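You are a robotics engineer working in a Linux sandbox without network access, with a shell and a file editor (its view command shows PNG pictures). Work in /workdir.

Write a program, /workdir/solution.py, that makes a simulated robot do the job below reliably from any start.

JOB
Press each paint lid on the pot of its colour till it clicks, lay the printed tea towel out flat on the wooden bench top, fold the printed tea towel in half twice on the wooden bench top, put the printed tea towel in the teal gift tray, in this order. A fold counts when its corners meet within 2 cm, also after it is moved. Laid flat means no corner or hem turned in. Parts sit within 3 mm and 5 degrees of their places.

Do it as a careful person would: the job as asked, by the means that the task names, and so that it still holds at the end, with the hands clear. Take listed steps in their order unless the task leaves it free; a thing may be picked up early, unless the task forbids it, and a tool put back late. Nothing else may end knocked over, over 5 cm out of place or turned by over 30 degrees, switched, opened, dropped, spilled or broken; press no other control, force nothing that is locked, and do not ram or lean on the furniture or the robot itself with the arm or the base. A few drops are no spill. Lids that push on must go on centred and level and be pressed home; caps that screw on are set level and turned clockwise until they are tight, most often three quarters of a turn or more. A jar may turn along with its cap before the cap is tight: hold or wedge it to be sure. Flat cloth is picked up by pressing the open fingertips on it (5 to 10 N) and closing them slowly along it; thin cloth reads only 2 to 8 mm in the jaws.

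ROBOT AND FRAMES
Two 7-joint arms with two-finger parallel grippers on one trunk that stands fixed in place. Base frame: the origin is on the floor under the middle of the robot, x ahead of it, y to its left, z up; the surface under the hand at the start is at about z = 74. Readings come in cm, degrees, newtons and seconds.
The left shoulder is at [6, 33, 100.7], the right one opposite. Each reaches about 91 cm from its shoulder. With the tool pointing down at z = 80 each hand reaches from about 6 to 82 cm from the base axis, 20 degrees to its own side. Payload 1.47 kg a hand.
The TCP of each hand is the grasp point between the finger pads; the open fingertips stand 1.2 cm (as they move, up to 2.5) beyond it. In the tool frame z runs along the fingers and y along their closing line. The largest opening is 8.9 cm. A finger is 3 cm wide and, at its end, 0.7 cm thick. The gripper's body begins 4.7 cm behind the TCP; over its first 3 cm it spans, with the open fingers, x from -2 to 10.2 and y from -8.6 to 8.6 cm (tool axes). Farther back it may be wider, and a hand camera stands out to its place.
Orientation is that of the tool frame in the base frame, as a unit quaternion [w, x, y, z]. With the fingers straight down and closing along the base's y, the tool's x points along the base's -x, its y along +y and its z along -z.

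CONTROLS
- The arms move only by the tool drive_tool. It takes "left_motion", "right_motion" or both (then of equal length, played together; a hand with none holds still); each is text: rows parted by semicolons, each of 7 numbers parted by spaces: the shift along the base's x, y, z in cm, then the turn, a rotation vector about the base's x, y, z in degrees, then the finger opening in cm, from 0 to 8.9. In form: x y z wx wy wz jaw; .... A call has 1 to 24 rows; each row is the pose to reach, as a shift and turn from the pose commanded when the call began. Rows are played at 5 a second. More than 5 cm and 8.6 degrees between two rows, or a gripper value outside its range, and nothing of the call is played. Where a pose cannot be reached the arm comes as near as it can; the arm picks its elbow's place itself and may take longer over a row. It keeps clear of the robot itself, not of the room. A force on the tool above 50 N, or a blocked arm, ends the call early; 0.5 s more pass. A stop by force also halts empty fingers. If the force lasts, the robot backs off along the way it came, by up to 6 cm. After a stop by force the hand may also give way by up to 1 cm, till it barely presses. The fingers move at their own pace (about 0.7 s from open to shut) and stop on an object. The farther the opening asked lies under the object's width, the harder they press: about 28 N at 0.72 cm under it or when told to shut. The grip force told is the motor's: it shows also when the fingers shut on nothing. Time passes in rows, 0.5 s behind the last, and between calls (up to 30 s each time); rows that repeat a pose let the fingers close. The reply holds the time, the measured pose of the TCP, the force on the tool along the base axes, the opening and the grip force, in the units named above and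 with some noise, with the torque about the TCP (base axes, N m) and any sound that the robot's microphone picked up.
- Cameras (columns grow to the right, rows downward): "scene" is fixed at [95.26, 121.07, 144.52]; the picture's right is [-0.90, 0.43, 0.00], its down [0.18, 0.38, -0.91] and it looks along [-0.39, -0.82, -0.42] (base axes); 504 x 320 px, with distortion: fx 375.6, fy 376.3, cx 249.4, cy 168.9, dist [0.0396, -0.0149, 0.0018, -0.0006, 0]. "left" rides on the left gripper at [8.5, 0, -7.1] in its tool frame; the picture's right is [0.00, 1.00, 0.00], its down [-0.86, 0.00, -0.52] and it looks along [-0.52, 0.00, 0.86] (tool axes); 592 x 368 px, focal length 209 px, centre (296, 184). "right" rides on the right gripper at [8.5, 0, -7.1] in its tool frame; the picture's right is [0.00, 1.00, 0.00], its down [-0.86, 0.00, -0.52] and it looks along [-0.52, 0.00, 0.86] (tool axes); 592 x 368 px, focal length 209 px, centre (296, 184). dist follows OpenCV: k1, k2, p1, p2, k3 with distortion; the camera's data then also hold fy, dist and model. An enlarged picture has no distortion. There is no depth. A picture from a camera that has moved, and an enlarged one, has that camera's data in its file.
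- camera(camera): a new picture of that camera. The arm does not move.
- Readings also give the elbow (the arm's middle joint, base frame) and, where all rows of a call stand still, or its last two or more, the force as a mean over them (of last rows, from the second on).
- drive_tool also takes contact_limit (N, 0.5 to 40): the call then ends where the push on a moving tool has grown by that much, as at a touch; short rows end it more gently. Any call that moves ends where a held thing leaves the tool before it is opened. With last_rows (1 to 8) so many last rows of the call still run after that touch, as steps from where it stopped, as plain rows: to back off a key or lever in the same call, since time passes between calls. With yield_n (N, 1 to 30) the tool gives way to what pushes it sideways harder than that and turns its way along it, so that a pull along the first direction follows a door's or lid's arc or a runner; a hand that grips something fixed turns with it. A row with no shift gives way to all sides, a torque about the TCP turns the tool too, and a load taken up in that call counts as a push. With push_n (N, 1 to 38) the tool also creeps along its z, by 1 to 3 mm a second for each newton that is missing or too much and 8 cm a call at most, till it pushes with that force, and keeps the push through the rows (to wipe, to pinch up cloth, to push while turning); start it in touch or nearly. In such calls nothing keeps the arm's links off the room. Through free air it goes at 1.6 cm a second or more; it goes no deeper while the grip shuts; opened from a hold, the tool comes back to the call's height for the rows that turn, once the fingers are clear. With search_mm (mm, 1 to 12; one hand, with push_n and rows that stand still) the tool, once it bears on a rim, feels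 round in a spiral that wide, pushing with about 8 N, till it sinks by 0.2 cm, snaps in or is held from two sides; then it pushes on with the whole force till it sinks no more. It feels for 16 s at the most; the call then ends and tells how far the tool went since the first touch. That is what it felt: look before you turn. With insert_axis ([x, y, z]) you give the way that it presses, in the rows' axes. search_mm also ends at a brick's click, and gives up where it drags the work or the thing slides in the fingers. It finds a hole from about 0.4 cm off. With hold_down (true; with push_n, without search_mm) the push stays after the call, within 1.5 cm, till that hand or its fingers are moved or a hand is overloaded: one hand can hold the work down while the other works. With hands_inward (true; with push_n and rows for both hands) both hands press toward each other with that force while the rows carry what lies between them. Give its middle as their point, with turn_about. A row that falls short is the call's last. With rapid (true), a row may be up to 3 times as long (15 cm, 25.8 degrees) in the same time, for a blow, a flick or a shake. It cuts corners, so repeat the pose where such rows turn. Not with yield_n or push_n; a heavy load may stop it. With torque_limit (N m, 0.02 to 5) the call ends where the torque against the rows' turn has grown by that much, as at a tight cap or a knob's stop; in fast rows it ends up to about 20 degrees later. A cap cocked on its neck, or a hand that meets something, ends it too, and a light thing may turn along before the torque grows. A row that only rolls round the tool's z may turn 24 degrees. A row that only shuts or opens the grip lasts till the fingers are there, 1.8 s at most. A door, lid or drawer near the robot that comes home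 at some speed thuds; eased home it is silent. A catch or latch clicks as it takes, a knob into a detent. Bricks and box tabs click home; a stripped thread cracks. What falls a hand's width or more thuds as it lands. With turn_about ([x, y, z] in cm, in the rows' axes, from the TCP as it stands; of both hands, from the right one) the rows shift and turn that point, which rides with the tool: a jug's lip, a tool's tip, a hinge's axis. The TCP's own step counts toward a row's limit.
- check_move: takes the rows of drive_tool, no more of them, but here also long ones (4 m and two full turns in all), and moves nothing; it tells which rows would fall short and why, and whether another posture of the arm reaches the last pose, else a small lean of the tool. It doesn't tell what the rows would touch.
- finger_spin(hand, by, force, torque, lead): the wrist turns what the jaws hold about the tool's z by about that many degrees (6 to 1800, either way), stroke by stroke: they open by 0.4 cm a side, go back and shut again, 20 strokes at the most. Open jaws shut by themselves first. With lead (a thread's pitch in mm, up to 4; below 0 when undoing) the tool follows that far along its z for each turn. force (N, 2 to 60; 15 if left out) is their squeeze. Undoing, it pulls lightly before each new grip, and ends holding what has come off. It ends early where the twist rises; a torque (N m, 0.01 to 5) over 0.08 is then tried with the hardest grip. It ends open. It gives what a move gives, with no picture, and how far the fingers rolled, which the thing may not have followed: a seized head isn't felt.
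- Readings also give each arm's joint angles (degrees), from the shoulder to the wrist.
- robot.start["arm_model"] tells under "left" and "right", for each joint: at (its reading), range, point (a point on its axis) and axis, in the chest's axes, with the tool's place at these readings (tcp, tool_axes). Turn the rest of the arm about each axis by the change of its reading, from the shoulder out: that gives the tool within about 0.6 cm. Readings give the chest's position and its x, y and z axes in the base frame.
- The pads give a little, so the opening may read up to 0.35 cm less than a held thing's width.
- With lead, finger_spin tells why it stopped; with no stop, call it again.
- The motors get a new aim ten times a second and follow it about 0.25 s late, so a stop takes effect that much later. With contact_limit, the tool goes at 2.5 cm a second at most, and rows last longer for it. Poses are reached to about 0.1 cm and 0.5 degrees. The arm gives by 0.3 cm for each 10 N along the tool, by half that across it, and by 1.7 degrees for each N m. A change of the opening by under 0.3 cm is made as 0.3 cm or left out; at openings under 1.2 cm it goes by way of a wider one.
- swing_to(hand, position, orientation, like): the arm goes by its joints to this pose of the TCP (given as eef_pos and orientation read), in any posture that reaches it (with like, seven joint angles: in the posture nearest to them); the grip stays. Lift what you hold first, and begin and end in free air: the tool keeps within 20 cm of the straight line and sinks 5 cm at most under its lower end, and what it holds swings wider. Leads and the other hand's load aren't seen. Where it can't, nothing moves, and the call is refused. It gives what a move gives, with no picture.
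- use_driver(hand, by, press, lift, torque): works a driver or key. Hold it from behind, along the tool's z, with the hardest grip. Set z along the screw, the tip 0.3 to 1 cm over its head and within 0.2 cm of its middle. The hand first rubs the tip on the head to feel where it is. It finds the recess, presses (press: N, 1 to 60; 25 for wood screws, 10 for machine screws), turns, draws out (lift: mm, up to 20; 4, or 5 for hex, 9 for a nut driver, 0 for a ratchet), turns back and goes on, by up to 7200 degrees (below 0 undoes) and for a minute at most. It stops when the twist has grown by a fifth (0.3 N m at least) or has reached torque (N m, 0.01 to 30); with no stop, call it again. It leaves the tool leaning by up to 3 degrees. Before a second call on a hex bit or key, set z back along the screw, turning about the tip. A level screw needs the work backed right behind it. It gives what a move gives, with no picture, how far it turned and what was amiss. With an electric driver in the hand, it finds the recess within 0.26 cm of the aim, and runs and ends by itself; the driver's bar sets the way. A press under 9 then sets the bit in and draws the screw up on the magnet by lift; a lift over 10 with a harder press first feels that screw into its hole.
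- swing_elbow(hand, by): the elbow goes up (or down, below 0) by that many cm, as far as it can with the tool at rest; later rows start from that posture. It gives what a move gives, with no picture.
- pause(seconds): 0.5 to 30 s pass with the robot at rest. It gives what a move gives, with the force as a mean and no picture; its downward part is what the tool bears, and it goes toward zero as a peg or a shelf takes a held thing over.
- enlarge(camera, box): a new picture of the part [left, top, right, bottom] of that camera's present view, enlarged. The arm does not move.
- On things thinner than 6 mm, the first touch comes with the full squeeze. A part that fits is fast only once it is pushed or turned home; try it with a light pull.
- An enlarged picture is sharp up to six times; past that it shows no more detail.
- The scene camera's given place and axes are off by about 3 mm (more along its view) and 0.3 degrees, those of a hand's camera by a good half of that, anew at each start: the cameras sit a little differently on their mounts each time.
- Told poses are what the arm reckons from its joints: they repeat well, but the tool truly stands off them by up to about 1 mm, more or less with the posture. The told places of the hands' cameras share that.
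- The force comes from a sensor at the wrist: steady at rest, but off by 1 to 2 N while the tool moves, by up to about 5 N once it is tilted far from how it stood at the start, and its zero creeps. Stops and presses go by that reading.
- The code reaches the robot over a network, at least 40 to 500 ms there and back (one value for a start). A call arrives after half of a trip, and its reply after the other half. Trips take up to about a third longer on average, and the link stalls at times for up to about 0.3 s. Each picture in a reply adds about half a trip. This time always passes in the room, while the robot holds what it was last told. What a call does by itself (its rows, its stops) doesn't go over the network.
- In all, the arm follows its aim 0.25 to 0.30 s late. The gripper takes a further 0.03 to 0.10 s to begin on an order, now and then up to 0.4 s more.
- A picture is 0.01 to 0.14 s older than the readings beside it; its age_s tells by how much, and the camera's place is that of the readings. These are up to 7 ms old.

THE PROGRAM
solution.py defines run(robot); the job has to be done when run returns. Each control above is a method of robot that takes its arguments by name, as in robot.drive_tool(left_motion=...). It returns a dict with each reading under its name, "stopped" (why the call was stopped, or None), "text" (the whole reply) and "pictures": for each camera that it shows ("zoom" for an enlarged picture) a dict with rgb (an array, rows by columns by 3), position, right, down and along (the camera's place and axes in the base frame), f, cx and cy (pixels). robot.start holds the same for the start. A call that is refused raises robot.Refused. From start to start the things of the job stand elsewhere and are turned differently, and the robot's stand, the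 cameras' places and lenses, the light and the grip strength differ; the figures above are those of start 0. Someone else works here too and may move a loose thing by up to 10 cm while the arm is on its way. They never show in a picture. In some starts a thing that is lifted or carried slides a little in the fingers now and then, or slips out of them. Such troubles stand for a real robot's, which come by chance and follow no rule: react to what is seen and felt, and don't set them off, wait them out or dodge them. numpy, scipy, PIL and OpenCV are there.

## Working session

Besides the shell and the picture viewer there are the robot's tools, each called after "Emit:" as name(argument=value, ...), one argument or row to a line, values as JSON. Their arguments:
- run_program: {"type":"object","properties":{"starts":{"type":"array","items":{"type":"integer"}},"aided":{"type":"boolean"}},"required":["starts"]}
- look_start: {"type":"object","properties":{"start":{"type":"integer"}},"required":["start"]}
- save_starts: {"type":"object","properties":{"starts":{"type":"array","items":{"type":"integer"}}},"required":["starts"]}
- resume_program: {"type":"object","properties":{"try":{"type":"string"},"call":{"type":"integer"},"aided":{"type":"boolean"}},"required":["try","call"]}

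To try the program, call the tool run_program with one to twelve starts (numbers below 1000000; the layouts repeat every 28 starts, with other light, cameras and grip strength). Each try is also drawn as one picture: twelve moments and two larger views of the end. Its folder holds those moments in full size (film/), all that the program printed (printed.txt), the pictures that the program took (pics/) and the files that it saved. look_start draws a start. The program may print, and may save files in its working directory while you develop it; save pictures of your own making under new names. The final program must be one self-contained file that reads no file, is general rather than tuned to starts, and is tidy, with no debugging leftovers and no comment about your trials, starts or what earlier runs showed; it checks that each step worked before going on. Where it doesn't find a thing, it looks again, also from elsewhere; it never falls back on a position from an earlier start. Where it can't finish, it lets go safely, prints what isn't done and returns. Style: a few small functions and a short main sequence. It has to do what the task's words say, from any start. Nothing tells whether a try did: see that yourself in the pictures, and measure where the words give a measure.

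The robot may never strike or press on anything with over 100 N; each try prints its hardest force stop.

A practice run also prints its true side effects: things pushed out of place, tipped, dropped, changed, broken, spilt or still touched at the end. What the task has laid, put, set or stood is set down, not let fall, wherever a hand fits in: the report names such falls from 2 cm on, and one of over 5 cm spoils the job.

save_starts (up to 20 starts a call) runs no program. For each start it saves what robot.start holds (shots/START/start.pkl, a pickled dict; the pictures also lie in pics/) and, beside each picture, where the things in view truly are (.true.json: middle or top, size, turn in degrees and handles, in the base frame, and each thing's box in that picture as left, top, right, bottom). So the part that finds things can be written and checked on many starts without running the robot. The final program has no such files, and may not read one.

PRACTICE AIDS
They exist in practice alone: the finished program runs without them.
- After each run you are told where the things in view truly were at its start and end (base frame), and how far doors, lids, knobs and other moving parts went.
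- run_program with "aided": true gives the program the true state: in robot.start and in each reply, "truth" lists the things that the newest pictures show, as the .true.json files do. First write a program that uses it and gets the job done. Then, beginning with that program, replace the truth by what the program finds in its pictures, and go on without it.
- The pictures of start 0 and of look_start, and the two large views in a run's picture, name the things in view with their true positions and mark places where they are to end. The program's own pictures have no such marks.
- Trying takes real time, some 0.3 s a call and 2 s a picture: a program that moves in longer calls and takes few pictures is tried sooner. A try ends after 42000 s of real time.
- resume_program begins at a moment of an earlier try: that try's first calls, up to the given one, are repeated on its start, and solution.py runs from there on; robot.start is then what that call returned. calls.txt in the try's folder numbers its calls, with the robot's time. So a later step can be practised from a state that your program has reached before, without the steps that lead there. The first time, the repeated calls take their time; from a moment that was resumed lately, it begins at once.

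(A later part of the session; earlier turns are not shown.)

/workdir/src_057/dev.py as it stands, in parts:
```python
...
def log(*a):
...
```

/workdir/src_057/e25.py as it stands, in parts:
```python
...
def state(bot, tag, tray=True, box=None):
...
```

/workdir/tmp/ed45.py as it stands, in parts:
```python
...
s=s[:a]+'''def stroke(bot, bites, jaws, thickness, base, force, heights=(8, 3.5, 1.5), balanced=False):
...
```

```bash
cd /workdir; cat tmp/v1.py; grep -n "OUTLINE" -B2 runs/056_start669/log.txt | cut -c1-220 | head -40; cat src/clothsee.py src/geom.py
```

```text
# montage of the close corner pictures (plan view), with the true corners
import sys,re,glob,ast; sys.path.insert(0,'tools'); sys.path.insert(0,'tmp')
from common import *
from g10 import C
G=src('base','geom','clothsee')
def getpic(d,n):
    fs=sorted((f for f in glob.glob(d+'/pics/*.png') if not os.path.basename(f).startswith('000')),key=lambda f:int(os.path.basename(f).split('_')[0]))
    return loadpic(fs[n])
def samples(r,first=True):
    for d in sorted(glob.glob(f'/workdir/runs/{r}_start*')):
        L=open(d+'/log.txt').read().split('\n'); order=None; where=None
        for i,l in enumerate(L):
            if l.startswith('VIEW_flat'):
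                c=C(l); near=np.argsort(c[:,0]); T=near[:2]; B=near[2:]
                T=T[np.argsort(c[T,1])]; B=B[np.argsort(c[B,1])]; order=[B[0],T[0],T[1],B[1]]; flat=int(re.search(r"PIC (\d+)",L[i-1])[1]) if "PIC" in L[i-1] else None
            if l.startswith('JUDGE '): where='B'
            if l.startswith('INTRAY'): where='T'
            if l.startswith('OUTLINE') and where:
                n=int(re.search(r"PIC (\d+)",L[i-1])[1]); v=[np.array(ast.literal_eval(s)) for s in re.findall(r'\[[^]]*\]',l)[:3]]
                yield dict(d=d,n=n,where=where,corner=v[0],ways=np.array(v[1:]),c=C(l)[order],flat=flat,order=order)
                if first: where=None
if __name__=='__main__':
    ims=[];lab=[]
    for s in samples(sys.argv[1]):
        if s['where']!=sys.argv[2]: continue
        pic=getpic(s['d'],s['n'])
        px=G['project'](pic,np.r_[s['corner']-2*s['ways'].sum(0),74.8]).astype(int)
        im=pic['rgb'].copy(); k=2
        im=cv2.resize(im,None,fx=k,fy=k,interpolation=cv2.INTER_CUBIC)
        for j,c in enumerate(s['c']):
            q=(G['project'](pic,c+[0,0,74])+.5)*k
            cv2.circle(im,tuple(q.astype(int)),3,[(255,0,0),(0,200,0),(0,0,255),(255,0,255)][j],-1)
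        im=cv2.getRectSubPix(im,(330,330),tuple((px*k).astype(float)))
        ims.append(im[:,:,::-1]); lab.append(s['d'][-3:]+':%d'%s['n'])
    mont(ims[:15],5,'/workdir/tmp/a.png',lab,1)
694-#527 [2498] t=894.7  r n=4 [54.77, -16.99, 82.04, 188.72, 0.09, 0.35] F[0.3, -0.6, 0.3] w8.89 j7=22 |   
695-#528 [2498] PIC 75 right [[61.3, -15.3, 74.9], [61.5, -15.0, 74.1], [61.6, -15.1, 74.6], [60.9, -16.1, 74.3]] 0.26 77.1
696:OUTLINE [61.8, -15.91] [0.15, -0.99] [0.99, 0.15] TW (61.3 -15.3 0.9) (61.5 -15.0 0.1) (61.6 -15.1 0.6) (60.9 -16.1 0.3) xy 1.3 xyz 1.3 open 0.26 top 3.1
--
720-#550 [2616] t=930.8  r n=3 [60.74, -8.92, 82.14, 99.01, -0.01, 0.16] F[0.4, -1.0, -0.3] w8.86 j7=113 |   
721-#551 [2616] PIC 76 right [[61.3, -15.6, 74.7], [61.4, -15.0, 74.1], [61.6, -15.1, 74.4], [60.8, -16.2, 74.3]] 0.26 77.0
722:OUTLINE [61.73, -16.06] [0.15, -0.99] [0.99, 0.15] TW (61.3 -15.6 0.7) (61.4 -15.0 0.1) (61.6 -15.1 0.4) (60.8 -16.2 0.3) xy 1.4 xyz 1.4 open 0.26 top 3.0
--
800-#595 [3007] t=996.5  l n=7 [53.67, 57.05, 81.96, 91.13, -0.16, -0.16] F[0.1, -0.4, -0.2] w8.89 j7=-119 |   
801-#596 [3008] PIC 84 left [[51.6, 50.2, 74.5], [52.2, 48.8, 74.5], [53.0, 49.0, 74.8], [53.5, 48.8, 74.8]] 0.25 77.4
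802:OUTLINE [53.72, 49.94] [1.0, 0.02] [-0.02, 1.0] TW (51.6 50.2 0.5) (52.2 48.8 0.5) (53.0 49.0 0.8) (53.5 48.8 0.8) xy 2.4 xyz 2.4 open 0.25 top 3.4
--
822-#614 [3095] t=1023.8  l n=3 [46.78, 49.71, 81.97, 181.03, 0.12, -0.34] F[0.3, -0.4, -0.1] w8.89 j7=-23 |   
823-#615 [3095] PIC 85 left [[51.5, 50.3, 74.5], [52.1, 48.7, 74.5], [53.0, 48.9, 74.8], [53.5, 48.8, 74.8]] 0.25 77.3
824:OUTLINE [53.68, 50.38] [1.0, 0.02] [-0.02, 1.0] TW (51.5 50.3 0.5) (52.1 48.7 0.5) (53.0 48.9 0.8) (53.5 48.8 0.8) xy 2.5 xyz 2.5 open 0.25 top 3.3
--
1032-#751 [4003] t=1262.3  r n=4 [54.09, -17.79, 81.96, 184.81, 0.01, -0.23] F[-0.2, -1.2, 0.2] w8.86 j7=21 |   
1033-#752 [4004] PIC 113 right [[59.8, -16.5, 75.7], [61.9, -14.2, 74.1], [60.9, -14.5, 75.5], [59.6, -17.2, 75.1]] 0.27 76.9
1034:OUTLINE [61.84, -17.04] [0.08, -1.0] [1.0, 0.08] TW (59.8 -16.5 1.7) (61.9 -14.2 0.1) (60.9 -14.5 1.5) (59.6 -17.2 1.1) xy 3.8 xyz 3.9 open 0.27 top 2.9
--
1318-#944 [5557] t=1602.3  r n=4 [56.98, -16.83, 82.11, 187.34, -0.02, 0.34] F[-0.7, -0.9, -0.1] w8.86 j7=21 |   
1319-#945 [5558] PIC 147 right [[63.8, -15.5, 74.1], [62.2, -14.9, 75.1], [63.6, -15.6, 74.8], [63.2, -15.8, 74.3]] 0.27 76.6
1320:OUTLINE [63.8, -15.92] [0.13, -0.99] [0.99, 0.13] TW (63.8 -15.5 0.1) (62.2 -14.9 1.1) (63.6 -15.6 0.8) (63.2 -15.8 0.3) xy 1.7 xyz 2.0 open 0.27 top 2.6
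--
1341-#964 [5643] t=1633.2  r n=3 [62.92, -8.98, 82.02, 97.29, -0.24, -0.1] F[-1.1, -0.3, -0.5] w8.86 j7=112 |   
1342-#965 [5644] PIC 148 right [[63.8, -15.7, 74.1], [61.9, -15.2, 74.9], [63.5, -15.7, 74.7], [63.1, -15.9, 74.3]] 0.27 76.6
1343:OUTLINE [63.8, -16.02] [0.13, -0.99] [0.99, 0.13] TW (63.8 -15.7 0.1) (61.9 -15.2 0.9) (63.5 -15.7 0.7) (63.1 -15.9 0.3) xy 2.0 xyz 2.1 open 0.27 top 2.6
--
1379-#985 [5793] t=1669.5  l n=6 [54.89, 55.3, 82.09, 89.84, -0.08, 0.08] F[-0.1, -0.1, -0.5] w8.89 j7=-119 |   
1380-#986 [5794] PIC 152 left [[54.5, 47.5, 74.6], [52.1, 48.1, 75.8], [54.5, 47.0, 75.5], [54.5, 46.8, 74.8]] 0.27 77.5
1381:OUTLINE [54.67, 47.8] [1.0, -0.01] [0.01, 1.0] TW (54.5 47.5 0.6) (52.1 48.1 1.8) (54.5 47.0 1.5) (54.5 46.8 0.8) xy 2.7 xyz 2.9 open 0.27 top 3.5


LONG, SHORT = 48.0, 35.0
STARS = np.array([(2.67 + 10.67 * i, 3.5 + 7 * j) for i in range(2) for j in range(2)])
HEARTS = np.array([(8, 7), (8, 14), (18.67, 7)])
TRAY_SIZE, TRAY_HEIGHT = vec(22.5, 30), 3.5
BENCH_AREA = (10, -70), (105, 75)
Corner = collections.namedtuple("Corner", "xy long short flaw")


def largest(mask, weight=None):
    """The connected part of the mask that holds the most weight."""
    parts, count = ndi.label(mask)
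    totals = ndi.sum(mask if weight is None else weight, parts, range(1, count + 1))
    return parts == 1 + np.argmax(totals) if count and max(totals) > 0 else mask & False


def flooded(rgb, inside, outside):
    """The inside, grown up to the sharpest edges that part it from the outside."""
    return cv2.watershed(np.uint8(rgb), np.int32(np.where(inside, 2, outside))) == 2


def shades(rgb):
    return np.moveaxis(np.log(cv2.GaussianBlur(np.float32(rgb), (0, 0), 0.8) + 5), -1, 0)


def wood_colour(pic):
    """Warmth (red over blue) and blue of the bench top, which is the warmest large thing in the picture."""
    r, g, b = shades(pic["rgb"])
    brown = (r > 4.3) & (abs(r - b - 0.45) < 0.22) & (abs(r - g - 0.63 * (r - b)) < 0.05)
    if not brown.any():
        raise Setback("the bench is not to be seen")
    wood = brown & (r - b > np.percentile((r - b)[brown], 80) - 0.12)
    return np.median((r - b)[wood]), np.median(b[wood])


class Scene(Plan):
    """Wood, tray and towel as one picture shows them on the level z; plain is the weight of cloth that shows no print."""

    def __init__(self, pic, z=TOP, area=BENCH_AREA, cell=0.2, plain=0.0):
        super().__init__(pic, z, *area, cell)
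        r, g, b = shades(self.rgb)
        warmth, blue = wood_colour(pic)
        self.clear = self.seen & (np.maximum(r, b) > 4.3)
        self.wood = self.clear & (r - b > warmth - 0.15) & (r - g < 0.45)
        self.teal = self.seen & (g - r > 0.35) & (b - g < 0.3)
        stars = self.clear & (b - g > 0.2) & (b - r > 0.3) & (g - r < 1.3 * (b - g))
        hearts = self.clear & (r - g > 0.4) & (r - g > 2.8 * (g - b))
        blue = np.median(b[self.wood]) if self.wood.mean() > 0.1 else blue
        paleness = np.where(self.clear & (r - b < warmth - 0.1) & (g - r < 0.2), (warmth - r + b).clip(max=0.4) + b - blue, 0)
        pale, marks = paleness > (0.58 if plain else 0.8), stars | hearts
        sure = ndi.binary_closing(pale | marks, iterations=2)
        cloth = ndi.binary_opening(sure | flooded(self.rgb, sure, paleness < 0.25) & (paleness > 0.45), iterations=2)
        self.printed = pale & ndi.maximum_filter(marks, int(5 / cell))
        self.cloth = ndi.binary_fill_holes(largest(cloth, self.printed + plain * pale))
        self.stars, self.hearts = self.middles(self.clear & (b - g > 0.12) & (b - r > 0.18)), self.middles(hearts)

    def middles(self, marks):
        _, _, stats, middles = cv2.connectedComponentsWithStats(np.uint8(marks & self.cloth))
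        return self.low + self.cell * middles[1:, ::-1][stats[1:, -1] * self.cell ** 2 > 1.3]

    def area(self):
        return self.cloth.sum() * self.cell ** 2

    def points(self):
        if self.area() < 4:
            raise Setback("the towel is not to be seen")
        return self.xy[self.cloth]

    def farthest(self, direction):
        return self.points()[np.argmax(self.points() @ direction)]

    def axis(self, near):
        """The way of the outline's sides that is nearest to this one."""
        return toward(nearest_turn(cv2.minAreaRect(np.float32(self.points()))[2], heading(near), 90))

    def at(self, mask, xy):
        return ndi.map_coordinates(mask, ((np.atleast_2d(xy) - self.low) / self.cell).T, order=0)

    def cover(self, xy, radius):
        return (self.cloth | self.printed)[norm(self.xy - xy) < radius].mean()

    def corner(self, u, v, near=None):
        """The corner of the outline between the sides that face u and v."""
        points = self.points()
        points = points[norm(points - (self.farthest(u + v) if near is None else near)) < 3.5]
        return u * np.percentile(points @ u, 98) + v * np.percentile(points @ v, 98)

    def ends(self, across, side=-1):
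        """The left and right end of the side that runs this way and faces to its left (-1) or right (1)."""
        return np.array([self.corner(side * right_of(across), SIDE[h] * across) for h in HANDS])

    def frames(self):
        """For each star, taken as a corner star, the corner that the print implies and the ways of its long and short edge."""
        for star, heart, turn in itertools.product(self.stars, self.hearts, (1, -1)):
            if 5.2 < norm(heart - star) < 7.4:
                angle = heading(heart - star) - turn * heading(HEARTS[0] - STARS[0])
                axes = np.array([toward(angle), toward(angle + 90 * turn)])
                pairs = [(due, min(seen - star, key=lambda mark: norm(mark - due)))
                         for marks, seen in ((STARS[1:], self.stars), (HEARTS, self.hearts)) for due in (marks - STARS[0]) @ axes]
                angle += np.mean([nearest_turn(heading(mark) - heading(due), 0) for due, mark in pairs if norm(mark - due) < 1.7])
                axes = np.array([toward(angle), toward(angle + 90 * turn)])
                yield star - STARS[0] @ axes, axes

    def flaw(self, xy, axes):
        """How much the outline differs from a square corner here; the tip weighs most."""
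        spots = np.mgrid[-3:5:0.25, -3:5:0.25].reshape(2, -1).T
        depth, places = spots.min(1), xy + spots @ axes
        wrong = np.where(depth > 0, ~self.at(self.cloth, places), self.at(self.cloth | ~self.seen, places))
        return np.sum(wrong * (abs(depth) > 0.6) / (1 + norm(spots) / 2)) / 16

    def corners(self, limit=0.25):
        """The towel's own corners that lie open on the bench."""
        found = []
        for c in sorted((Corner(xy, *axes, self.flaw(xy, axes)) for xy, axes in self.frames()), key=lambda c: c.flaw):
            if c.flaw < limit and all(norm(c.xy - f.xy) > 6 for f in found):
                found.append(c._replace(xy=self.corner(-c.long, -c.short, c.xy)))
        return found

    def tips(self):
        """The four ends of the outline's diagonals, in order round it."""
        return np.array([self.farthest(toward(heading(self.axis((1, 0))) + a)) for a in (45, 135, 225, 315)])

    def lies_flat(self):
        """Whether the whole print shows, with full sides and a margin beyond each corner star."""
        if len(self.stars) < 25 or self.area() < LONG * SHORT:
            return False
        sides = list(zip(self.tips(), np.roll(self.tips(), -1, 0), (LONG, SHORT, LONG, SHORT)))
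        gaps = ndi.distance_transform_edt(~self.cloth) * self.cell
        return all(norm(a - b) > full - 2 and self.at(gaps, np.linspace(a, b)).max() < 1.6 and norm(self.stars - a).min() > 2.8 for a, b, full in sides)


def project(pic, points):
    d = np.asarray(points, float) - pic["position"]
    depth = np.maximum(d @ pic["along"], 1e-3)
    return np.stack([pic["cx"] + pic["f"] * (d @ pic["right"]) / depth,
                     pic["cy"] + pic["f"] * (d @ pic["down"]) / depth], -1) - 0.5


def locate(pic, pixels, z):
    """Where the rays of these pixels meet the level plane at height z."""
    px = np.asarray(pixels, float) + 0.5
    ray = (pic["along"] + (px[..., :1] - pic["cx"]) / pic["f"] * pic["right"]
           + (px[..., 1:] - pic["cy"]) / pic["f"] * pic["down"])
    return pic["position"] + ray * (z - pic["position"][2]) / np.minimum(ray[..., 2:], -1e-3)


def sample(image, pixels):
    px = np.float32(pixels)
    return cv2.remap(image, px[..., 0], px[..., 1], cv2.INTER_LINEAR)


def lab(rgb):
    return cv2.cvtColor(np.float32(rgb) / 255, cv2.COLOR_RGB2Lab)


class Plan:
    """A picture redrawn as seen from above on the level z; rows run along x, columns along y."""

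    def __init__(self, pic, z, low, high, cell):
        self.low, self.cell = np.asarray(low, float), cell
        x, y = np.meshgrid(*(np.arange(a, b, cell) for a, b in zip(low, high)), indexing="ij")
        self.xy = np.dstack([x, y])
        px = project(pic, np.dstack([x, y, np.full(x.shape, z)]))
        self.rgb = sample(np.float32(pic["rgb"]), px)
        self.seen = sample(np.ones(pic["rgb"].shape[:2], np.float32), px) > 0.99

    def around(self, image, radius):
        """The image's values at this distance from each cell, in 16 directions."""
        shifts = [toward(a) * radius / self.cell for a in np.arange(16) * 22.5]
        return np.array([cv2.warpAffine(image, np.float32([[1, 0, -v], [0, 1, -u]]), image.shape[1::-1]) for u, v in shifts])

    def peaks(self, score, least, apart):
        """Cells where the score peaks, the best one last."""
        top = (score == ndi.maximum_filter(score, int(2 * apart / self.cell))) & (score > least)
        return sorted(zip(*np.nonzero(top)), key=lambda i: score[i])


def white_balance(pic):
    """Gains that give the bench top, which fills most of the picture, its usual colour."""
    plan = Plan(pic, TOP, (35, -50), (85, 25), 0.5)
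    wood = plan.rgb[plan.seen & (plan.rgb[..., 0] > np.maximum(plan.rgb[..., 1], 70))] + 5
    gains = vec(1.26, 1, 0.84) / np.median(wood / wood[:, 1:2], 0) if len(wood) else np.ones(3)
    return gains / gains.min()


def maximise(score, guess, spread, rounds=12, count=300):
    """Cross-entropy search; score rates a whole array of candidates at once."""
    random = np.random.default_rng(0)
    best, cover = np.asarray(guess, float), np.diag(np.square(spread, dtype=float))
    for _ in range(rounds):
        tries = np.vstack([best, random.multivariate_normal(best, cover, count)])
        elite = tries[np.argsort(-score(tries))[:count // 8]]
        cover = 0.3 * cover + 0.7 * np.cov(elite.T)
        best = elite[0]
    return best
```

```bash
cd /workdir; python tmp/v1.py 056 T
```

```text
(no output)
```

View /workdir/tmp/a.png

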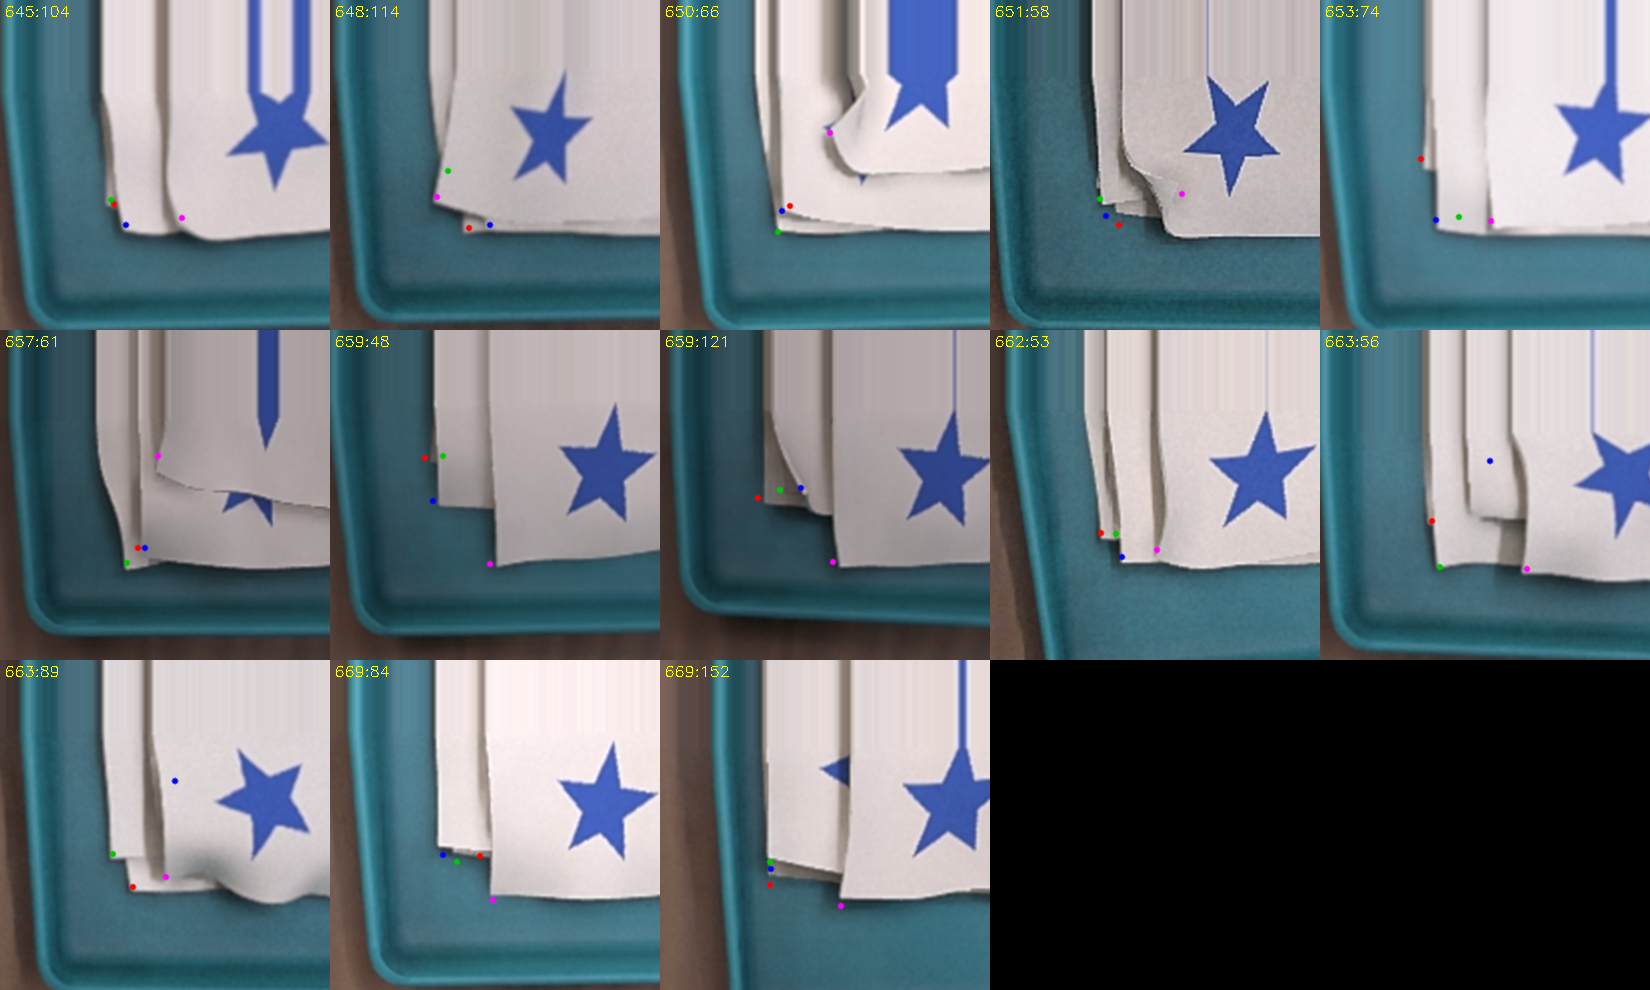

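```bash
cd /workdir; grep -l "fell short.*hang_over" runs/058_start*/log.txt; for f in $(grep -l "fell short.*hang_over" runs/058_start*/log.txt); do echo $f; grep -m1 BENCH $f; grep -m1 TRAYSEEN $f | cut -c1-160; grep -B4 "fell short.*hang_over" $f | cut -c1-600; done; cat src/e33.py; cat tmp/t7.py
```

```text
runs/058_start675/log.txt
runs/058_start679/log.txt
runs/058_start675/log.txt
BENCH 21.4 -12.21 22.3
TRAYSEEN [35.08, 26.79] [29.62, 22.7] 85.73 [35.8, 26.5, 74.4] -94.0
SHUT 0.72 1.04 TW (59.1 -16.3 0.6) (57.7 -16.1 0.1) (58.4 -14.9 0.4) (57.9 -15.8 0.9) xy 1.6 xyz 1.6 open 0.24 top 2.2
#530 [4762] t=993.2  l n=5 [53.01, -1.64, 79.51, 189.52, -0.72, 0.4] F[-3.7, -1.2, -0.2] w0.51 j7=63 | r n=5 [35.04, -5.28, 79.85, 189.64, -0.21, -0.25] F[3.2, 1.3, -0.4] w0.32 j7=68 |   
HELD True 0.51 0.32 [53.01, -1.64, 79.51] [35.04, -5.28, 79.85] TW (58.2 -14.6 0.5) (56.7 -14.5 0.1) (57.4 -13.2 0.4) (57.0 -14.2 0.9) xy 1.6 xyz 1.6 open 0.21 top 7.8
#531 [4790] t=997.2  l n=17 [46.97, 28.97, 96.07, 256.76, -0.25, -0.05] F[-1.9, -6.8, -0.4] w0.48 j7=77 | r n=17 [42.34, 10.93, 96.14, 255.71, 0.15, 0.55] F[1.8, 6.7, -0.4] w0.32 j7=5 |   ['right hand out of reach, approached as far as the arm can: row 15 (row 15: joint 1 at its end (1 is at the shoulder); short by 0.7 cm and 1.0 degrees)']
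SETBACK a hand fell short ['fold_and_pack', 'put_in_tray', 'hang_over_tray', 'carry'] TW (48.9 30.9 6.1) (47.6 29.7 6.0) (48.1 30.4 6.6) (49.5 30.3 7.1) xy 2.0 xyz 2.3 open 0.06 top 24.0
runs/058_start679/log.txt
BENCH 26.8 -27.52 27.3
TRAYSEEN [42.22, 11.48] [29.46, 21.92] 89.39 [42.1, 11.2, 74.4] -91.0
SHUT 0.69 0.8 TW (57.0 -27.7 0.9) (57.9 -28.4 0.2) (57.7 -27.6 0.4) (57.7 -25.3 1.5) xy 3.1 xyz 3.4 open 0.23 top 3.3
#453 [3409] t=780.8  l n=5 [52.63, -13.76, 79.6, 196.68, -0.42, 0.52] F[-0.7, -0.2, -0.2] w0.36 j7=80 | r n=5 [34.68, -19.62, 79.97, 196.33, -0.16, -0.49] F[0.4, -0.6, -1.0] w0.36 j7=127 |   
HELD True 0.36 0.36 [52.63, -13.76, 79.6] [34.68, -19.62, 79.97] TW (56.5 -26.3 0.9) (57.3 -27.0 0.3) (57.1 -26.2 0.4) (57.1 -23.6 1.4) xy 3.4 xyz 3.6 open 0.2 top 8.7
#454 [3446] t=784.9  l n=17 [51.92, 16.93, 96.08, 264.89, -0.18, -0.32] F[-1.6, -10.6, -0.1] w0.36 j7=105 | r n=17 [49.35, -2.44, 96.0, 261.81, -0.2, 0.58] F[1.3, 9.8, -1.4] w0.36 j7=119 |   ['right hand out of reach, approached as far as the arm can: row 16 (row 16: joint 6 at its end (1 is at the shoulder); short by 2.3 cm and 3.0 degrees)']
SETBACK a hand fell short ['fold_and_pack', 'put_in_tray', 'hang_over_tray', 'carry'] TW (52.7 16.8 6.1) (52.7 18.0 6.0) (52.0 16.6 6.0) (54.8 17.9 9.5) xy 3.1 xyz 4.7 open 0.06 top 24.8


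tolerance = lambda bot: 9.0
LAND = {"A": ((9.5, 18), (5.2, 13.7)), "B": ((7.35, 18), (4.85, 13.0)), "C": ((5.2, 18), (5.2, 14.4), (2.5, 12.3)),
        "D": ((9.7, 18), (9.7, 16.6), (5.2, 13.7)), "E": ((6.2, 18), (6.2, 15.6), (3.6, 13.4), (2.6, 12.4))}


def spread_now():
    c = np.array(TRUTH["printed tea towel"]["own_corners"])
    return np.ptp(c[:, 0])


def put_in_tray(bot, bench, scene):
    hold, middle = hang_over_tray(bot, bench, scene)
    across, far = bench.tray_way, right_of(bench.tray_way)
    at = lambda g, h: hold.poses(middle + (g - hold.depth) * far, across, -1, h)
    log("AXES", middle, far)

    def sample(tag, g):
        bot.look("left")
        log("LAND", tag, g, bot.pose("left")[:3], bot.width("left"), bot.width("right"), TW())
    order = list("ABCDE")
    np.random.default_rng(START + int(_time.time())).shuffle(order)
    for k in order:
        carry(bot, at(*LAND[k][0]), step=2)
        sample(k + "h", LAND[k][0][0])
        carry(bot, *(at(*p) for p in LAND[k][1:]), at(-4, 1.1), step=1.5)
        sample(k, -4)
        for g in (-5, -6, -7, -8):
            carry(bot, at(g, 1.1), step=0.6)
            sample(k, g)
        carry(bot, at(-6, 6), at(4, 17), at(6, 19), step=3)
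    k = order[0]
    carry(bot, at(*LAND[k][0]), step=2)
    sample(k + "h2", LAND[k][0][0])
    carry(bot, *(at(*p) for p in LAND[k][1:]), at(-4, 1.1), step=1.5)
    sample(k + "2", -4)
    for g in (-5, -6, -7):
        c = np.array(TRUTH["printed tea towel"]["own_corners"])
        if spread_now() < 1.0:
            break
        before = spread_now()
        carry(bot, at(g, 1.1), step=0.6)
        sample(k + "2", g)
        if spread_now() > before + 0.15:
            break
    here = {h: bot.pose(h) for h in HANDS}
    release(bot, dict.fromkeys(HANDS, -far), LEAVE)
    carry(bot, *({h: raised(p, z) for h, p in here.items()} for z in (4, 9)))
    return bench.tray_view()


def fold_and_pack(bot, bench, scene):
    scene = neat(bot, fold_along(bot, bench, scene), 2)
    scene = neat(bot, fold_across(bot, bench, scene), 4)
    log("JUDGE", TW())
    c = np.array(TRUTH["printed tea towel"]["own_corners"])[:, :2]
    if norm(c[:, None] - c).max() > 4.5:
        raise Setback("gross")
    corner_below(bot, bench, "right", scene.corner(right_of(scene.axis(X)), scene.axis(X)), np.array([right_of(scene.axis(X)), scene.axis(X)]), 0, 180)
    scene = neat(bot, put_in_tray(bot, bench, scene), 4)
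    return corner_gap(bot, bench, "left", scene, scene.axis(Y), TRAY_FLOOR)


def LATE(bot):
    if _time.time() - bot.robot.t0 > CAP[0] - 1200:
        raise TimeoutError("late")


def main(robot):
    CAP[0] = 5500
    bot = Bot(Spy(robot))
    bench = Bench(bot)
    log("BENCH", bench.edge, bench.lane, TRUTH["wooden bench top"]["top"][0] - 40)
    log("LIDS", shut_pots(bot, bench), bot.lids_clicked, _time.time() - bot.robot.t0)
    for attempt in range(8):
        log("FINAL", pack_towel(bot, bench), TW())


def run(robot):
    try:
        main(robot)
    except Exception:
        log(_tb.format_exc())
# offline rehearsal with IK check of every row
import sys; sys.path.insert(0,'tools')
from fake import *
import ik as K
g={}; exec(open('solution.py').read(),g)
class F2(Fake):
    q={'left':None,'right':None}
    def drive_tool(s,**kw):
        st0=s.st
        for h in ('left','right'):
            if h+'_motion' in kw:
                rs=kw[h+'_motion'].split(';'); m=0
                for i in range(1,len(rs)+1):
                    t=s.t; b=g['Bot'].__new__(g['Bot']); b.state=Fake.drive_tool(s,**{h+'_motion':';'.join(rs[:i])}); s.st=st0; s.t=t
                    m=max(m,g['stretch'](h,b.pose(h)))
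                if m>64.35: print('STRETCHWARN',h,round(m,2),b.pose(h).round(1))
        st=Fake.drive_tool(s,**kw); b=g['Bot'].__new__(g['Bot']); b.state=st
        for h in ('left','right'):
            if h+'_motion' in kw and kw[h+'_motion'].count(';')>1:
                p=b.pose(h); q,e=K.ik(h,p)
                rel=p[3]-g['heading'](p[:3]-g['SHOULDER'][h])
                if e>0.3 or not 10<rel<350: print('IKWARN',h,p.round(1),round(e,1),round(rel))
        return st
g['run'](F2(int(sys.argv[1])))
```

```bash
cd /workdir; grep -h "SETBACK" runs/05[368]_start*/log.txt | grep -v "corners lie about" | sed 's/ TW.*//' | sed 's/SETBACK //' | sort | uniq -c | sort -rn | cut -c1-200 | head -40; echo; grep -H -A1 "at its end" runs/05[368]_start*/log.txt | sed 's/runs.//; s/.log.txt//' | grep -v '^--' | sed -E 's/#[0-9]+ \[[0-9]+\] t=[0-9.]+ //; s/F\[[^]]*\]//g; s/ TW.*//' | cut -c1-330 | head -60
```

```text
     15 the fingers did not get the corner ['spread', 'take_ear']
     11 black the lid sits askew in the fingers
      5 orange the pot is not to be seen
      5 gross fold 2 ['finish', 'GROSS2']
      4 yellow the fingers did not get the lid
      4 stopped in row 1 (right hand): the held thing left the tool; the commanded pose is now the measured one ['spread', 'pull_taut', 'carry']
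      4 stopped in row 1 (left hand): the held thing left the tool; the commanded pose is now the measured one ['spread', 'pull_taut', 'carry']
      4 red the lid sits askew in the fingers
      4 no two opposite corners found ['spread', 'take_diagonal']
      3 yellow the lid sits askew in the fingers
      3 red the fingers did not get the lid
      3 gross fold 1 ['fold_along', 'GROSS']
      3 green the lid sits askew in the fingers
      3 green the fingers did not get the lid
      3 black the lid lay tilted
      2 stopped in row 8 (left hand): the held thing left the tool; the commanded pose is now the measured one ['spread', 'take_ear', 'lay_diagonal', 'carry']
      2 orange the lid sits askew in the fingers
      2 orange the lid lay tilted
      2 blue the lid slipped out
      2 blue the lid sits askew in the fingers
      2 black the fingers did not get the lid
      2 a hand fell short ['fold_and_pack', 'put_in_tray', 'hang_over_tray', 'carry']
      1 yellow the lid slipped out
      1 yellow the lid lay tilted
      1 the towel is not to be seen ['finish', 'corner_gap', 'corner_below', 'corner', 'points']
      1 the fingers did not get the whole edge ['fold_and_pack', 'put_in_tray', 'take_edge']
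      1 the fingers did not get the whole edge ['fold_and_pack', 'put_in_tray', 'hang_over_tray', 'take_edge']
      1 the edge is out of shape ['spread', 'take_edge']
      1 the edge is out of shape ['finish', 'fold_across', 'turn_over', 'take_edge']
      1 stopped in row 9 (right hand): the held thing left the tool; the commanded pose is now the measured one ['spread', 'take_ear', 'lay_diagonal', 'carry']
      1 stopped in row 9 (left hand): the arm was blocked (forearm on something outside); the commanded pose is now the measured one ['spread', 'comb_out', 'set_down', 'carry']
      1 stopped in row 5 (left hand): the held thing left the tool; the commanded pose is now the measured one ['spread', 'take_ear', 'lay_diagonal', 'carry']
      1 stopped in row 15 (left hand): the held thing left the tool; the commanded pose is now the measured one ['spread', 'take_ear', 'lay_diagonal', 'carry']
      1 stopped in row 14 (right hand): the held thing left the tool; the commanded pose is now the measured one ['spread', 'take_ear', 'lay_diagonal', 'carry']
      1 stopped in row 13 (left hand): the held thing left the tool; the commanded pose is now the measured one ['spread', 'take_ear', 'lay_diagonal', 'carry']
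      1 stopped in row 12 (right hand): the force on the tool passed its limit at 52 N (the readings are from after the stop); the commanded pose is now the measured one ['spread', 'take_ear', 'lay_di
      1 stopped in row 11 (right hand): the held thing left the tool; the commanded pose is now the measured one ['spread', 'take_ear', 'lay_diagonal', 'carry']
      1 stopped in row 10 (left hand): the held thing left the tool; the commanded pose is now the measured one ['spread', 'take_ear', 'lay_diagonal', 'carry']
      1 red the lid slipped out
      1 red the lid lay tilted

053_start634: l n=12 [79.19, -8.23, 80.91, 274.88, 65.91, -34.29]  w0.20 j7=51 | r n=12 [80.41, -33.55, 77.88, 94.45, 20.39, 0.14]  w0.20 j7=88 |  stopped in row 9 (left hand): the arm was blocked (forearm on something outside); the commanded pose is now the measured one ['left hand out of reach, approached as far as the arm can
053_start634-SETBACK stopped in row 9 (left hand): the arm was blocked (forearm on something outside); the commanded pose is now the measured one ['spread', 'comb_out', 'set_down', 'carry']
053_start635: l n=9 [50.02, 21.67, 113.78, 181.6, 0.92, -0.45]  w8.88 j7=10 | r n=9 [56.4, -15.21, 93.57, 182.98, -0.01, 0.34]  w8.88 j7=175 |   ['right hand out of reach, approached as far as the arm can: row 8 (row 8: joint 6, 7 at its end (1 is at the shoulder); short by 1.8 cm and 1.0 degrees)']
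053_start635-SETBACK a hand fell short ['finish', 'fold_across', 'close_view', 'carry']
058_start675: l n=17 [46.97, 28.97, 96.07, 256.76, -0.25, -0.05]  w0.48 j7=77 | r n=17 [42.34, 10.93, 96.14, 255.71, 0.15, 0.55]  w0.32 j7=5 |   ['right hand out of reach, approached as far as the arm can: row 15 (row 15: joint 1 at its end (1 is at the shoulder); short by 0.7 cm and 1.0 degrees)']
058_start675-SETBACK a hand fell short ['fold_and_pack', 'put_in_tray', 'hang_over_tray', 'carry']
058_start679: l n=17 [51.92, 16.93, 96.08, 264.89, -0.18, -0.32]  w0.36 j7=105 | r n=17 [49.35, -2.44, 96.0, 261.81, -0.2, 0.58]  w0.36 j7=119 |   ['right hand out of reach, approached as far as the arm can: row 16 (row 16: joint 6 at its end (1 is at the shoulder); short by 2.3 cm and 3.0 degrees)']
058_start679-SETBACK a hand fell short ['fold_and_pack', 'put_in_tray', 'hang_over_tray', 'carry']
058_start679: l n=20 [45.12, -10.66, 113.64, 265.35, 7.6, -9.09]  w0.36 j7=143 | r n=20 [43.18, -27.78, 111.67, 261.24, 0.37, -0.43]  w0.36 j7=102 |   ['right hand out of reach, approached as far as the arm can: row 8 (row 8: joint 5, 6 at its end (1 is at the shoulder); short by 4.1 cm and 0.0 degrees)']
058_start679- l n=1 [45.13, -10.65, 113.65, 265.35, 8.07, -9.43]  w3.96 j7=143 | r n=1 [43.17, -27.76, 111.56, 261.24, 0.37, -0.43]  w3.96 j7=102 |   
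058_start679: l n=22 [45.37, 1.66, 113.95, 257.36, 7.19, -8.8]  w8.88 j7=111 | r n=22 [43.85, -37.47, 111.54, 249.8, 0.45, -0.24]  w8.88 j7=98 |   ['right hand out of reach, approached as far as the arm can: row 2 (row 2: joint 5, 6 at its end (1 is at the shoulder); short by 0.3 cm and 4.0 degrees)']
058_start679-swing_elbow l n=1 [45.38, 1.66, 113.95, 257.36, 7.19, -8.8]  w8.88 j7=111 | {'hand': 'left', 'by': 15}  ['left hand out of reach, approached as far as the arm can: row 1']
```

```bash
cd /workdir; n=$(grep -n "^#454 " runs/058_start679/log.txt | cut -d: -f1); sed -n "$((n-34)),$((n+22))p" runs/058_start679/log.txt | sed -E 's/F\[[^]]*\]//g; s/ TW.*//' | cut -c1-260
```

```text
LOAD [7.0, 4.57, 0.52, -0.49] [10.5, 8.23, 0.52, -0.49]
#437 [3192] t=759.0  l n=1 [52.17, -11.86, 74.19, 197.27, 1.7, -5.07]  w4.12 j7=84 | r n=1 [33.91, -17.33, 74.09, 197.38, 1.41, -4.65]  w4.16 j7=131 |   
LOAD [11.7, 7.17, 0.46, -0.79] [15.6, 2.87, 0.45, -0.6]
#438 [3202] t=759.9  l n=1 [52.17, -11.86, 74.17, 197.27, 1.5, -4.53]  w4.12 j7=83 | r n=1 [33.91, -17.34, 74.1, 197.38, 1.41, -4.65]  w4.12 j7=131 |   
LOAD [11.8, 1.21, 0.4, -0.85] [13.1, 4.04, 0.43, -0.49]
PRESS
#439 [3231] t=762.0  l n=7 [52.66, -13.99, 74.55, 197.06, 2.22, -6.28]  w0.48 j7=83 | r n=7 [34.7, -19.09, 74.31, 197.4, 2.23, -6.27]  w0.52 j7=129 |   
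AFTER [13.3, -9.62] [11.3, -11.38]
SHUT 0.48 0.52
#440 [3256] t=763.7  l n=5 [52.6, -13.45, 79.33, 197.61, -0.75, 0.35]  w0.28 j7=80 | r n=5 [34.44, -19.61, 80.13, 197.25, -0.23, -0.03]  w0.20 j7=126 |   
HELD False 0.28 0.2 [52.6, -13.45, 79.33] [34.44, -19.61, 80.13]
#441 [3276] t=765.2  l n=4 [52.73, -13.21, 75.1, 197.25, 0.34, 0.05]  w0.28 j7=82 | r n=4 [34.42, -18.77, 74.83, 197.38, -0.02, 0.11]  w0.20 j7=123 |   
#442 [3296] t=767.5  l n=7 [52.37, -11.38, 78.09, 197.25, 0.34, 0.05]  w3.36 j7=81 | r n=7 [33.74, -17.28, 77.84, 197.38, 0.1, 0.13]  w3.40 j7=129 |   
#443 [3298] t=769.4  l n=2 [52.31, -12.12, 83.99, 197.61, 0.23, 0.04]  w8.88 j7=80 | r n=2 [34.0, -17.78, 83.94, 197.38, 0.0, 0.0]  w8.88 j7=132 |   
#444 [3299] PIC 61 left [[57.2, -27.3, 75.1], [58.1, -27.7, 74.6], [57.8, -26.9, 74.3], [57.7, -24.7, 75.5]] 0.26 76.8
#445 [3299] PIC 62 right [[57.2, -27.3, 75.1], [58.1, -27.7, 74.6], [57.8, -26.9, 74.3], [57.7, -24.7, 75.5]] 0.26 76.8
ENDS 4 0.4 [54.74, -10.04] [31.03, -17.11]
#446 [3303] t=771.6  l n=3 [52.08, -11.88, 75.71, 196.58, 1.39, -5.59]  w4.44 j7=82 | r n=3 [34.22, -17.23, 75.67, 196.58, 1.38, -5.48]  w4.35 j7=134 |   
#447 [3315] t=773.1  l n=4 [52.16, -11.89, 74.21, 196.58, 1.9, -5.86]  w4.44 j7=83 | r n=4 [34.2, -17.25, 74.24, 196.47, 1.65, -5.79]  w4.35 j7=133 |   
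LOAD [0.6, -1.37, 0.52, 0.05] [0.0, -0.33, 0.52, 0.05]
#448 [3325] t=774.0  l n=1 [52.19, -11.94, 74.17, 196.58, 1.77, -5.77]  w4.48 j7=82 | r n=1 [34.18, -17.04, 74.09, 196.58, 1.59, -5.33]  w4.44 j7=133 |   
LOAD [7.5, 5.7, 0.52, -0.49] [9.6, 9.23, 0.52, -0.49]
#449 [3336] t=774.9  l n=1 [52.18, -11.96, 74.13, 196.45, 1.52, -4.88]  w4.56 j7=82 | r n=1 [34.19, -17.02, 74.05, 196.8, 1.43, -4.19]  w4.48 j7=131 |   
LOAD [11.6, 6.38, 0.45, -0.76] [14.5, 2.45, 0.43, -0.64]
#450 [3347] t=775.8  l n=1 [52.22, -12.0, 74.09, 196.34, 1.3, -4.21]  w4.61 j7=82 | r n=1 [34.2, -17.02, 74.07, 196.8, 1.45, -4.3]  w4.48 j7=131 |   
LOAD [12.9, 3.25, 0.4, -0.83] [12.7, 5.24, 0.41, -0.58]
#451 [3358] t=776.8  l n=1 [52.22, -12.0, 74.09, 196.34, 1.3, -4.21]  w4.56 j7=82 | r n=1 [34.21, -17.05, 74.07, 196.8, 1.3, -4.09]  w4.44 j7=131 |   
LOAD [13.1, 3.03, 0.38, -0.84] [12.6, 1.71, 0.38, -0.61]
PRESS
#452 [3392] t=779.1  l n=8 [52.95, -14.17, 74.34, 196.36, 2.28, -6.16]  w0.69 j7=82 | r n=8 [34.95, -19.03, 74.3, 197.04, 1.98, -5.5]  w0.80 j7=129 |   
AFTER [12.4, -16.2] [13.6, -10.24]
SHUT 0.69 0.8
#453 [3409] t=780.8  l n=5 [52.63, -13.76, 79.6, 196.68, -0.42, 0.52]  w0.36 j7=80 | r n=5 [34.68, -19.62, 79.97, 196.33, -0.16, -0.49]  w0.36 j7=127 |   
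HELD True 0.36 0.36 [52.63, -13.76, 79.6] [34.68, -19.62, 79.97]
#454 [3446] t=784.9  l n=17 [51.92, 16.93, 96.08, 264.89, -0.18, -0.32]  w0.36 j7=105 | r n=17 [49.35, -2.44, 96.0, 261.81, -0.2, 0.58]  w0.36 j7=119 |   ['right hand out of reach, approached as far as the arm can: row 16 (row 16: joint 6 at its end (1 is at t
SETBACK a hand fell short ['fold_and_pack', 'put_in_tray', 'hang_over_tray', 'carry']
#455 [3458] t=785.9 swing_elbow l n=1 [51.92, 16.92, 96.09, 264.89, -0.18, -0.32]  w0.36 j7=105 | {'hand': 'left', 'by': 15}  ['left hand out of reach, approached as far as the arm can: row 1']
RELAX right [-133.8, -56.0, 136.6, 37.0, -144.5, -94.7, 119.9]
EXC swing_to {'hand': 'right', 'position': [49.35, -2.47, 98.46], 'orientation': [-0.005, 0.756, 0.655, 0.002], 'like': [35.18318578715852, 40.688181574374646, 0.0, 37.0, 0.0, -94.7, -46.62826639076823]} Refused('it found no way there; nothing moved')
#456 [3471] t=787.0 swing_elbow r n=1 [49.34, -2.45, 96.01, 261.81, -0.2, 0.58]  w0.36 j7=119 | {'hand': 'right', 'by': 15}  ['right hand out of reach, approached as far as the arm can: row 1']
#457 [3502] t=789.7  l n=20 [45.12, -10.66, 113.64, 265.35, 7.6, -9.09]  w0.36 j7=143 | r n=20 [43.18, -27.78, 111.67, 261.24, 0.37, -0.43]  w0.36 j7=102 |   ['right hand out of reach, approached as far as the arm can: row 8 (row 8: joint 5, 6 at its end (1 is
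#458 [3510] t=791.0  l n=1 [45.13, -10.65, 113.65, 265.35, 8.07, -9.43]  w3.96 j7=143 | r n=1 [43.17, -27.76, 111.56, 261.24, 0.37, -0.43]  w3.96 j7=102 |   
#459 [3513] t=792.5  l n=4 [45.2, -0.68, 113.71, 265.35, 8.14, -9.51]  w3.96 j7=123 |   
#460 [3514] t=794.0  r n=4 [43.14, -37.73, 111.6, 261.4, 0.21, -0.42]  w3.96 j7=82 |   
#461 [3516] t=795.7  l n=22 [45.37, 1.66, 113.95, 257.36, 7.19, -8.8]  w8.88 j7=111 | r n=22 [43.85, -37.47, 111.54, 249.8, 0.45, -0.24]  w8.88 j7=98 |   ['right hand out of reach, approached as far as the arm can: row 2 (row 2: joint 5, 6 at its end (1 is at 
#462 [3516] t=796.7 swing_elbow l n=1 [45.38, 1.66, 113.95, 257.36, 7.19, -8.8]  w8.88 j7=111 | {'hand': 'left', 'by': 15}  ['left hand out of reach, approached as far as the arm can: row 1']
RELAX right [-171.4, -14.5, 159.1, 71.0, -175.0, -94.9, 98.9]
#463 [3521] t=803.6 swing_to r n=1 [43.84, -37.46, 111.57, 249.8, 0.68, -0.37]  w8.88 j7=-74 | {'hand': 'right', 'position': [43.83, -37.46, 114.0], 'orientation': [0.004, 0.82, 0.573, 0.002], 'like': [-6.73610771096054, 13.545964877654928, 0.0, 71.0, 0.0, -94
#464 [3522] t=804.7 swing_elbow r n=1 [43.84, -37.47, 111.56, 249.8, 0.68, -0.37]  w8.88 j7=-74 | {'hand': 'right', 'by': 15}  ['right hand out of reach, approached as far as the arm can: row 1']
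#465 [3525] t=809.4  l n=20 [48.03, 24.99, 116.0, 180.0, -0.11, 0.11]  w8.88 j7=8 | r n=20 [53.84, -34.04, 111.97, 89.92, 0.32, -0.0]  w8.88 j7=89 |   
#466 [3526] t=810.5 swing_elbow l n=1 [48.01, 24.95, 116.0, 180.0, -0.11, 0.11]  w8.88 j7=8 | {'hand': 'left', 'by': 15}  ['left hand out of reach, approached as far as the arm can: row 1']
#467 [3526] t=811.5 swing_elbow r n=1 [53.86, -34.04, 111.98, 90.08, 0.49, 0.0]  w8.88 j7=88 | {'hand': 'right', 'by': 15}  ['right hand out of reach, approached as far as the arm can: row 1']
#468 [3527] PIC 63 left [[50.9, -14.6, 74.1], [48.6, -12.3, 74.1], [44.3, -11.7, 74.1], [53.0, -11.4, 74.4]] 0.21 79.9
TRAYSEEN [42.21, 11.21] [29.98, 21.9] 89.4 [42.1, 11.2, 74.4] -91.0
#469 [3528] PIC 64 right [[50.9, -14.6, 74.1], [48.6, -12.3, 74.1], [44.3, -11.7, 74.1], [53.0, -11.4, 74.4]] 0.21 79.9
VIEW_flat 0 False None 0.23
#470 [3534] t=816.1  r n=17 [44.38, -28.48, 75.77, 200.73, -0.07, -0.25]  w4.05 j7=-12 |   
```

```bash
cd /workdir; python - <<'E'
import re,glob,numpy as np
# where does the right/left arm become wound?
for d in sorted(glob.glob('runs/05[68]_start*')):
    last='';state={'l':0,'r':0};out=[]
    for l in open(d+'/log.txt'):
        if not l.startswith('#'):
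            k=l.split(' ')[0].strip()
            if k in('VIEW_flat','ENDS','TAILS','DOWN','CORNERS','FOLDED','LOOSE','JUDGE','OUTLINE','HUNG','INTRAY','COMBED','TIP','EARS','PINCHED','HELD','NOTE'): last=k+(l.split()[1] if k=='ENDS' else '')
            continue
        for h,p,j in re.findall(r'([lr]) n=\d+ (\[[^]]*\]).*?j7=(-?\d+)',l):
            p=eval(p); s=1 if h=='l' else -1
            turn=np.degrees(np.arctan2(p[1]-33*s,p[0]-6)); off=s*(p[3]-180-turn)-float(j)
            w=abs(off)>60
            if w!=state[h] and last: out.append('%s%s@%s(%d,%d)'%(h,'+' if w else '-',last,p[0],p[1]))
            state[h]=w
    print(d[-12:],' '.join(out))
E
```

```text
056_start645 
056_start646 
056_start648 
056_start650 
056_start651 r+@LOOSE(38,-26) r-@LOOSE(39,-28)
056_start653 
056_start655 
056_start657 
056_start659 
056_start662 r+@LOOSE(44,-23) r-@LOOSE(45,-25)
056_start663 r+@LOOSE(42,-18) r-@LOOSE(42,-21)
056_start669 
058_start672 
058_start674 
058_start675 
058_start677 l+@NOTE(16,13) l-@NOTE(66,13) l+@NOTE(16,14) l-@NOTE(66,14) l+@NOTE(16,14) l-@NOTE(66,14)
058_start679 r+@LOOSE(37,-25) r-@HELD(43,-37)
058_start681 
058_start682 l+@NOTE(16,15) l-@NOTE(66,15)
058_start686 
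058_start690 r+@LOOSE(41,-23) r-@LOOSE(41,-25)
058_start692 
058_start695 
058_start697 
```

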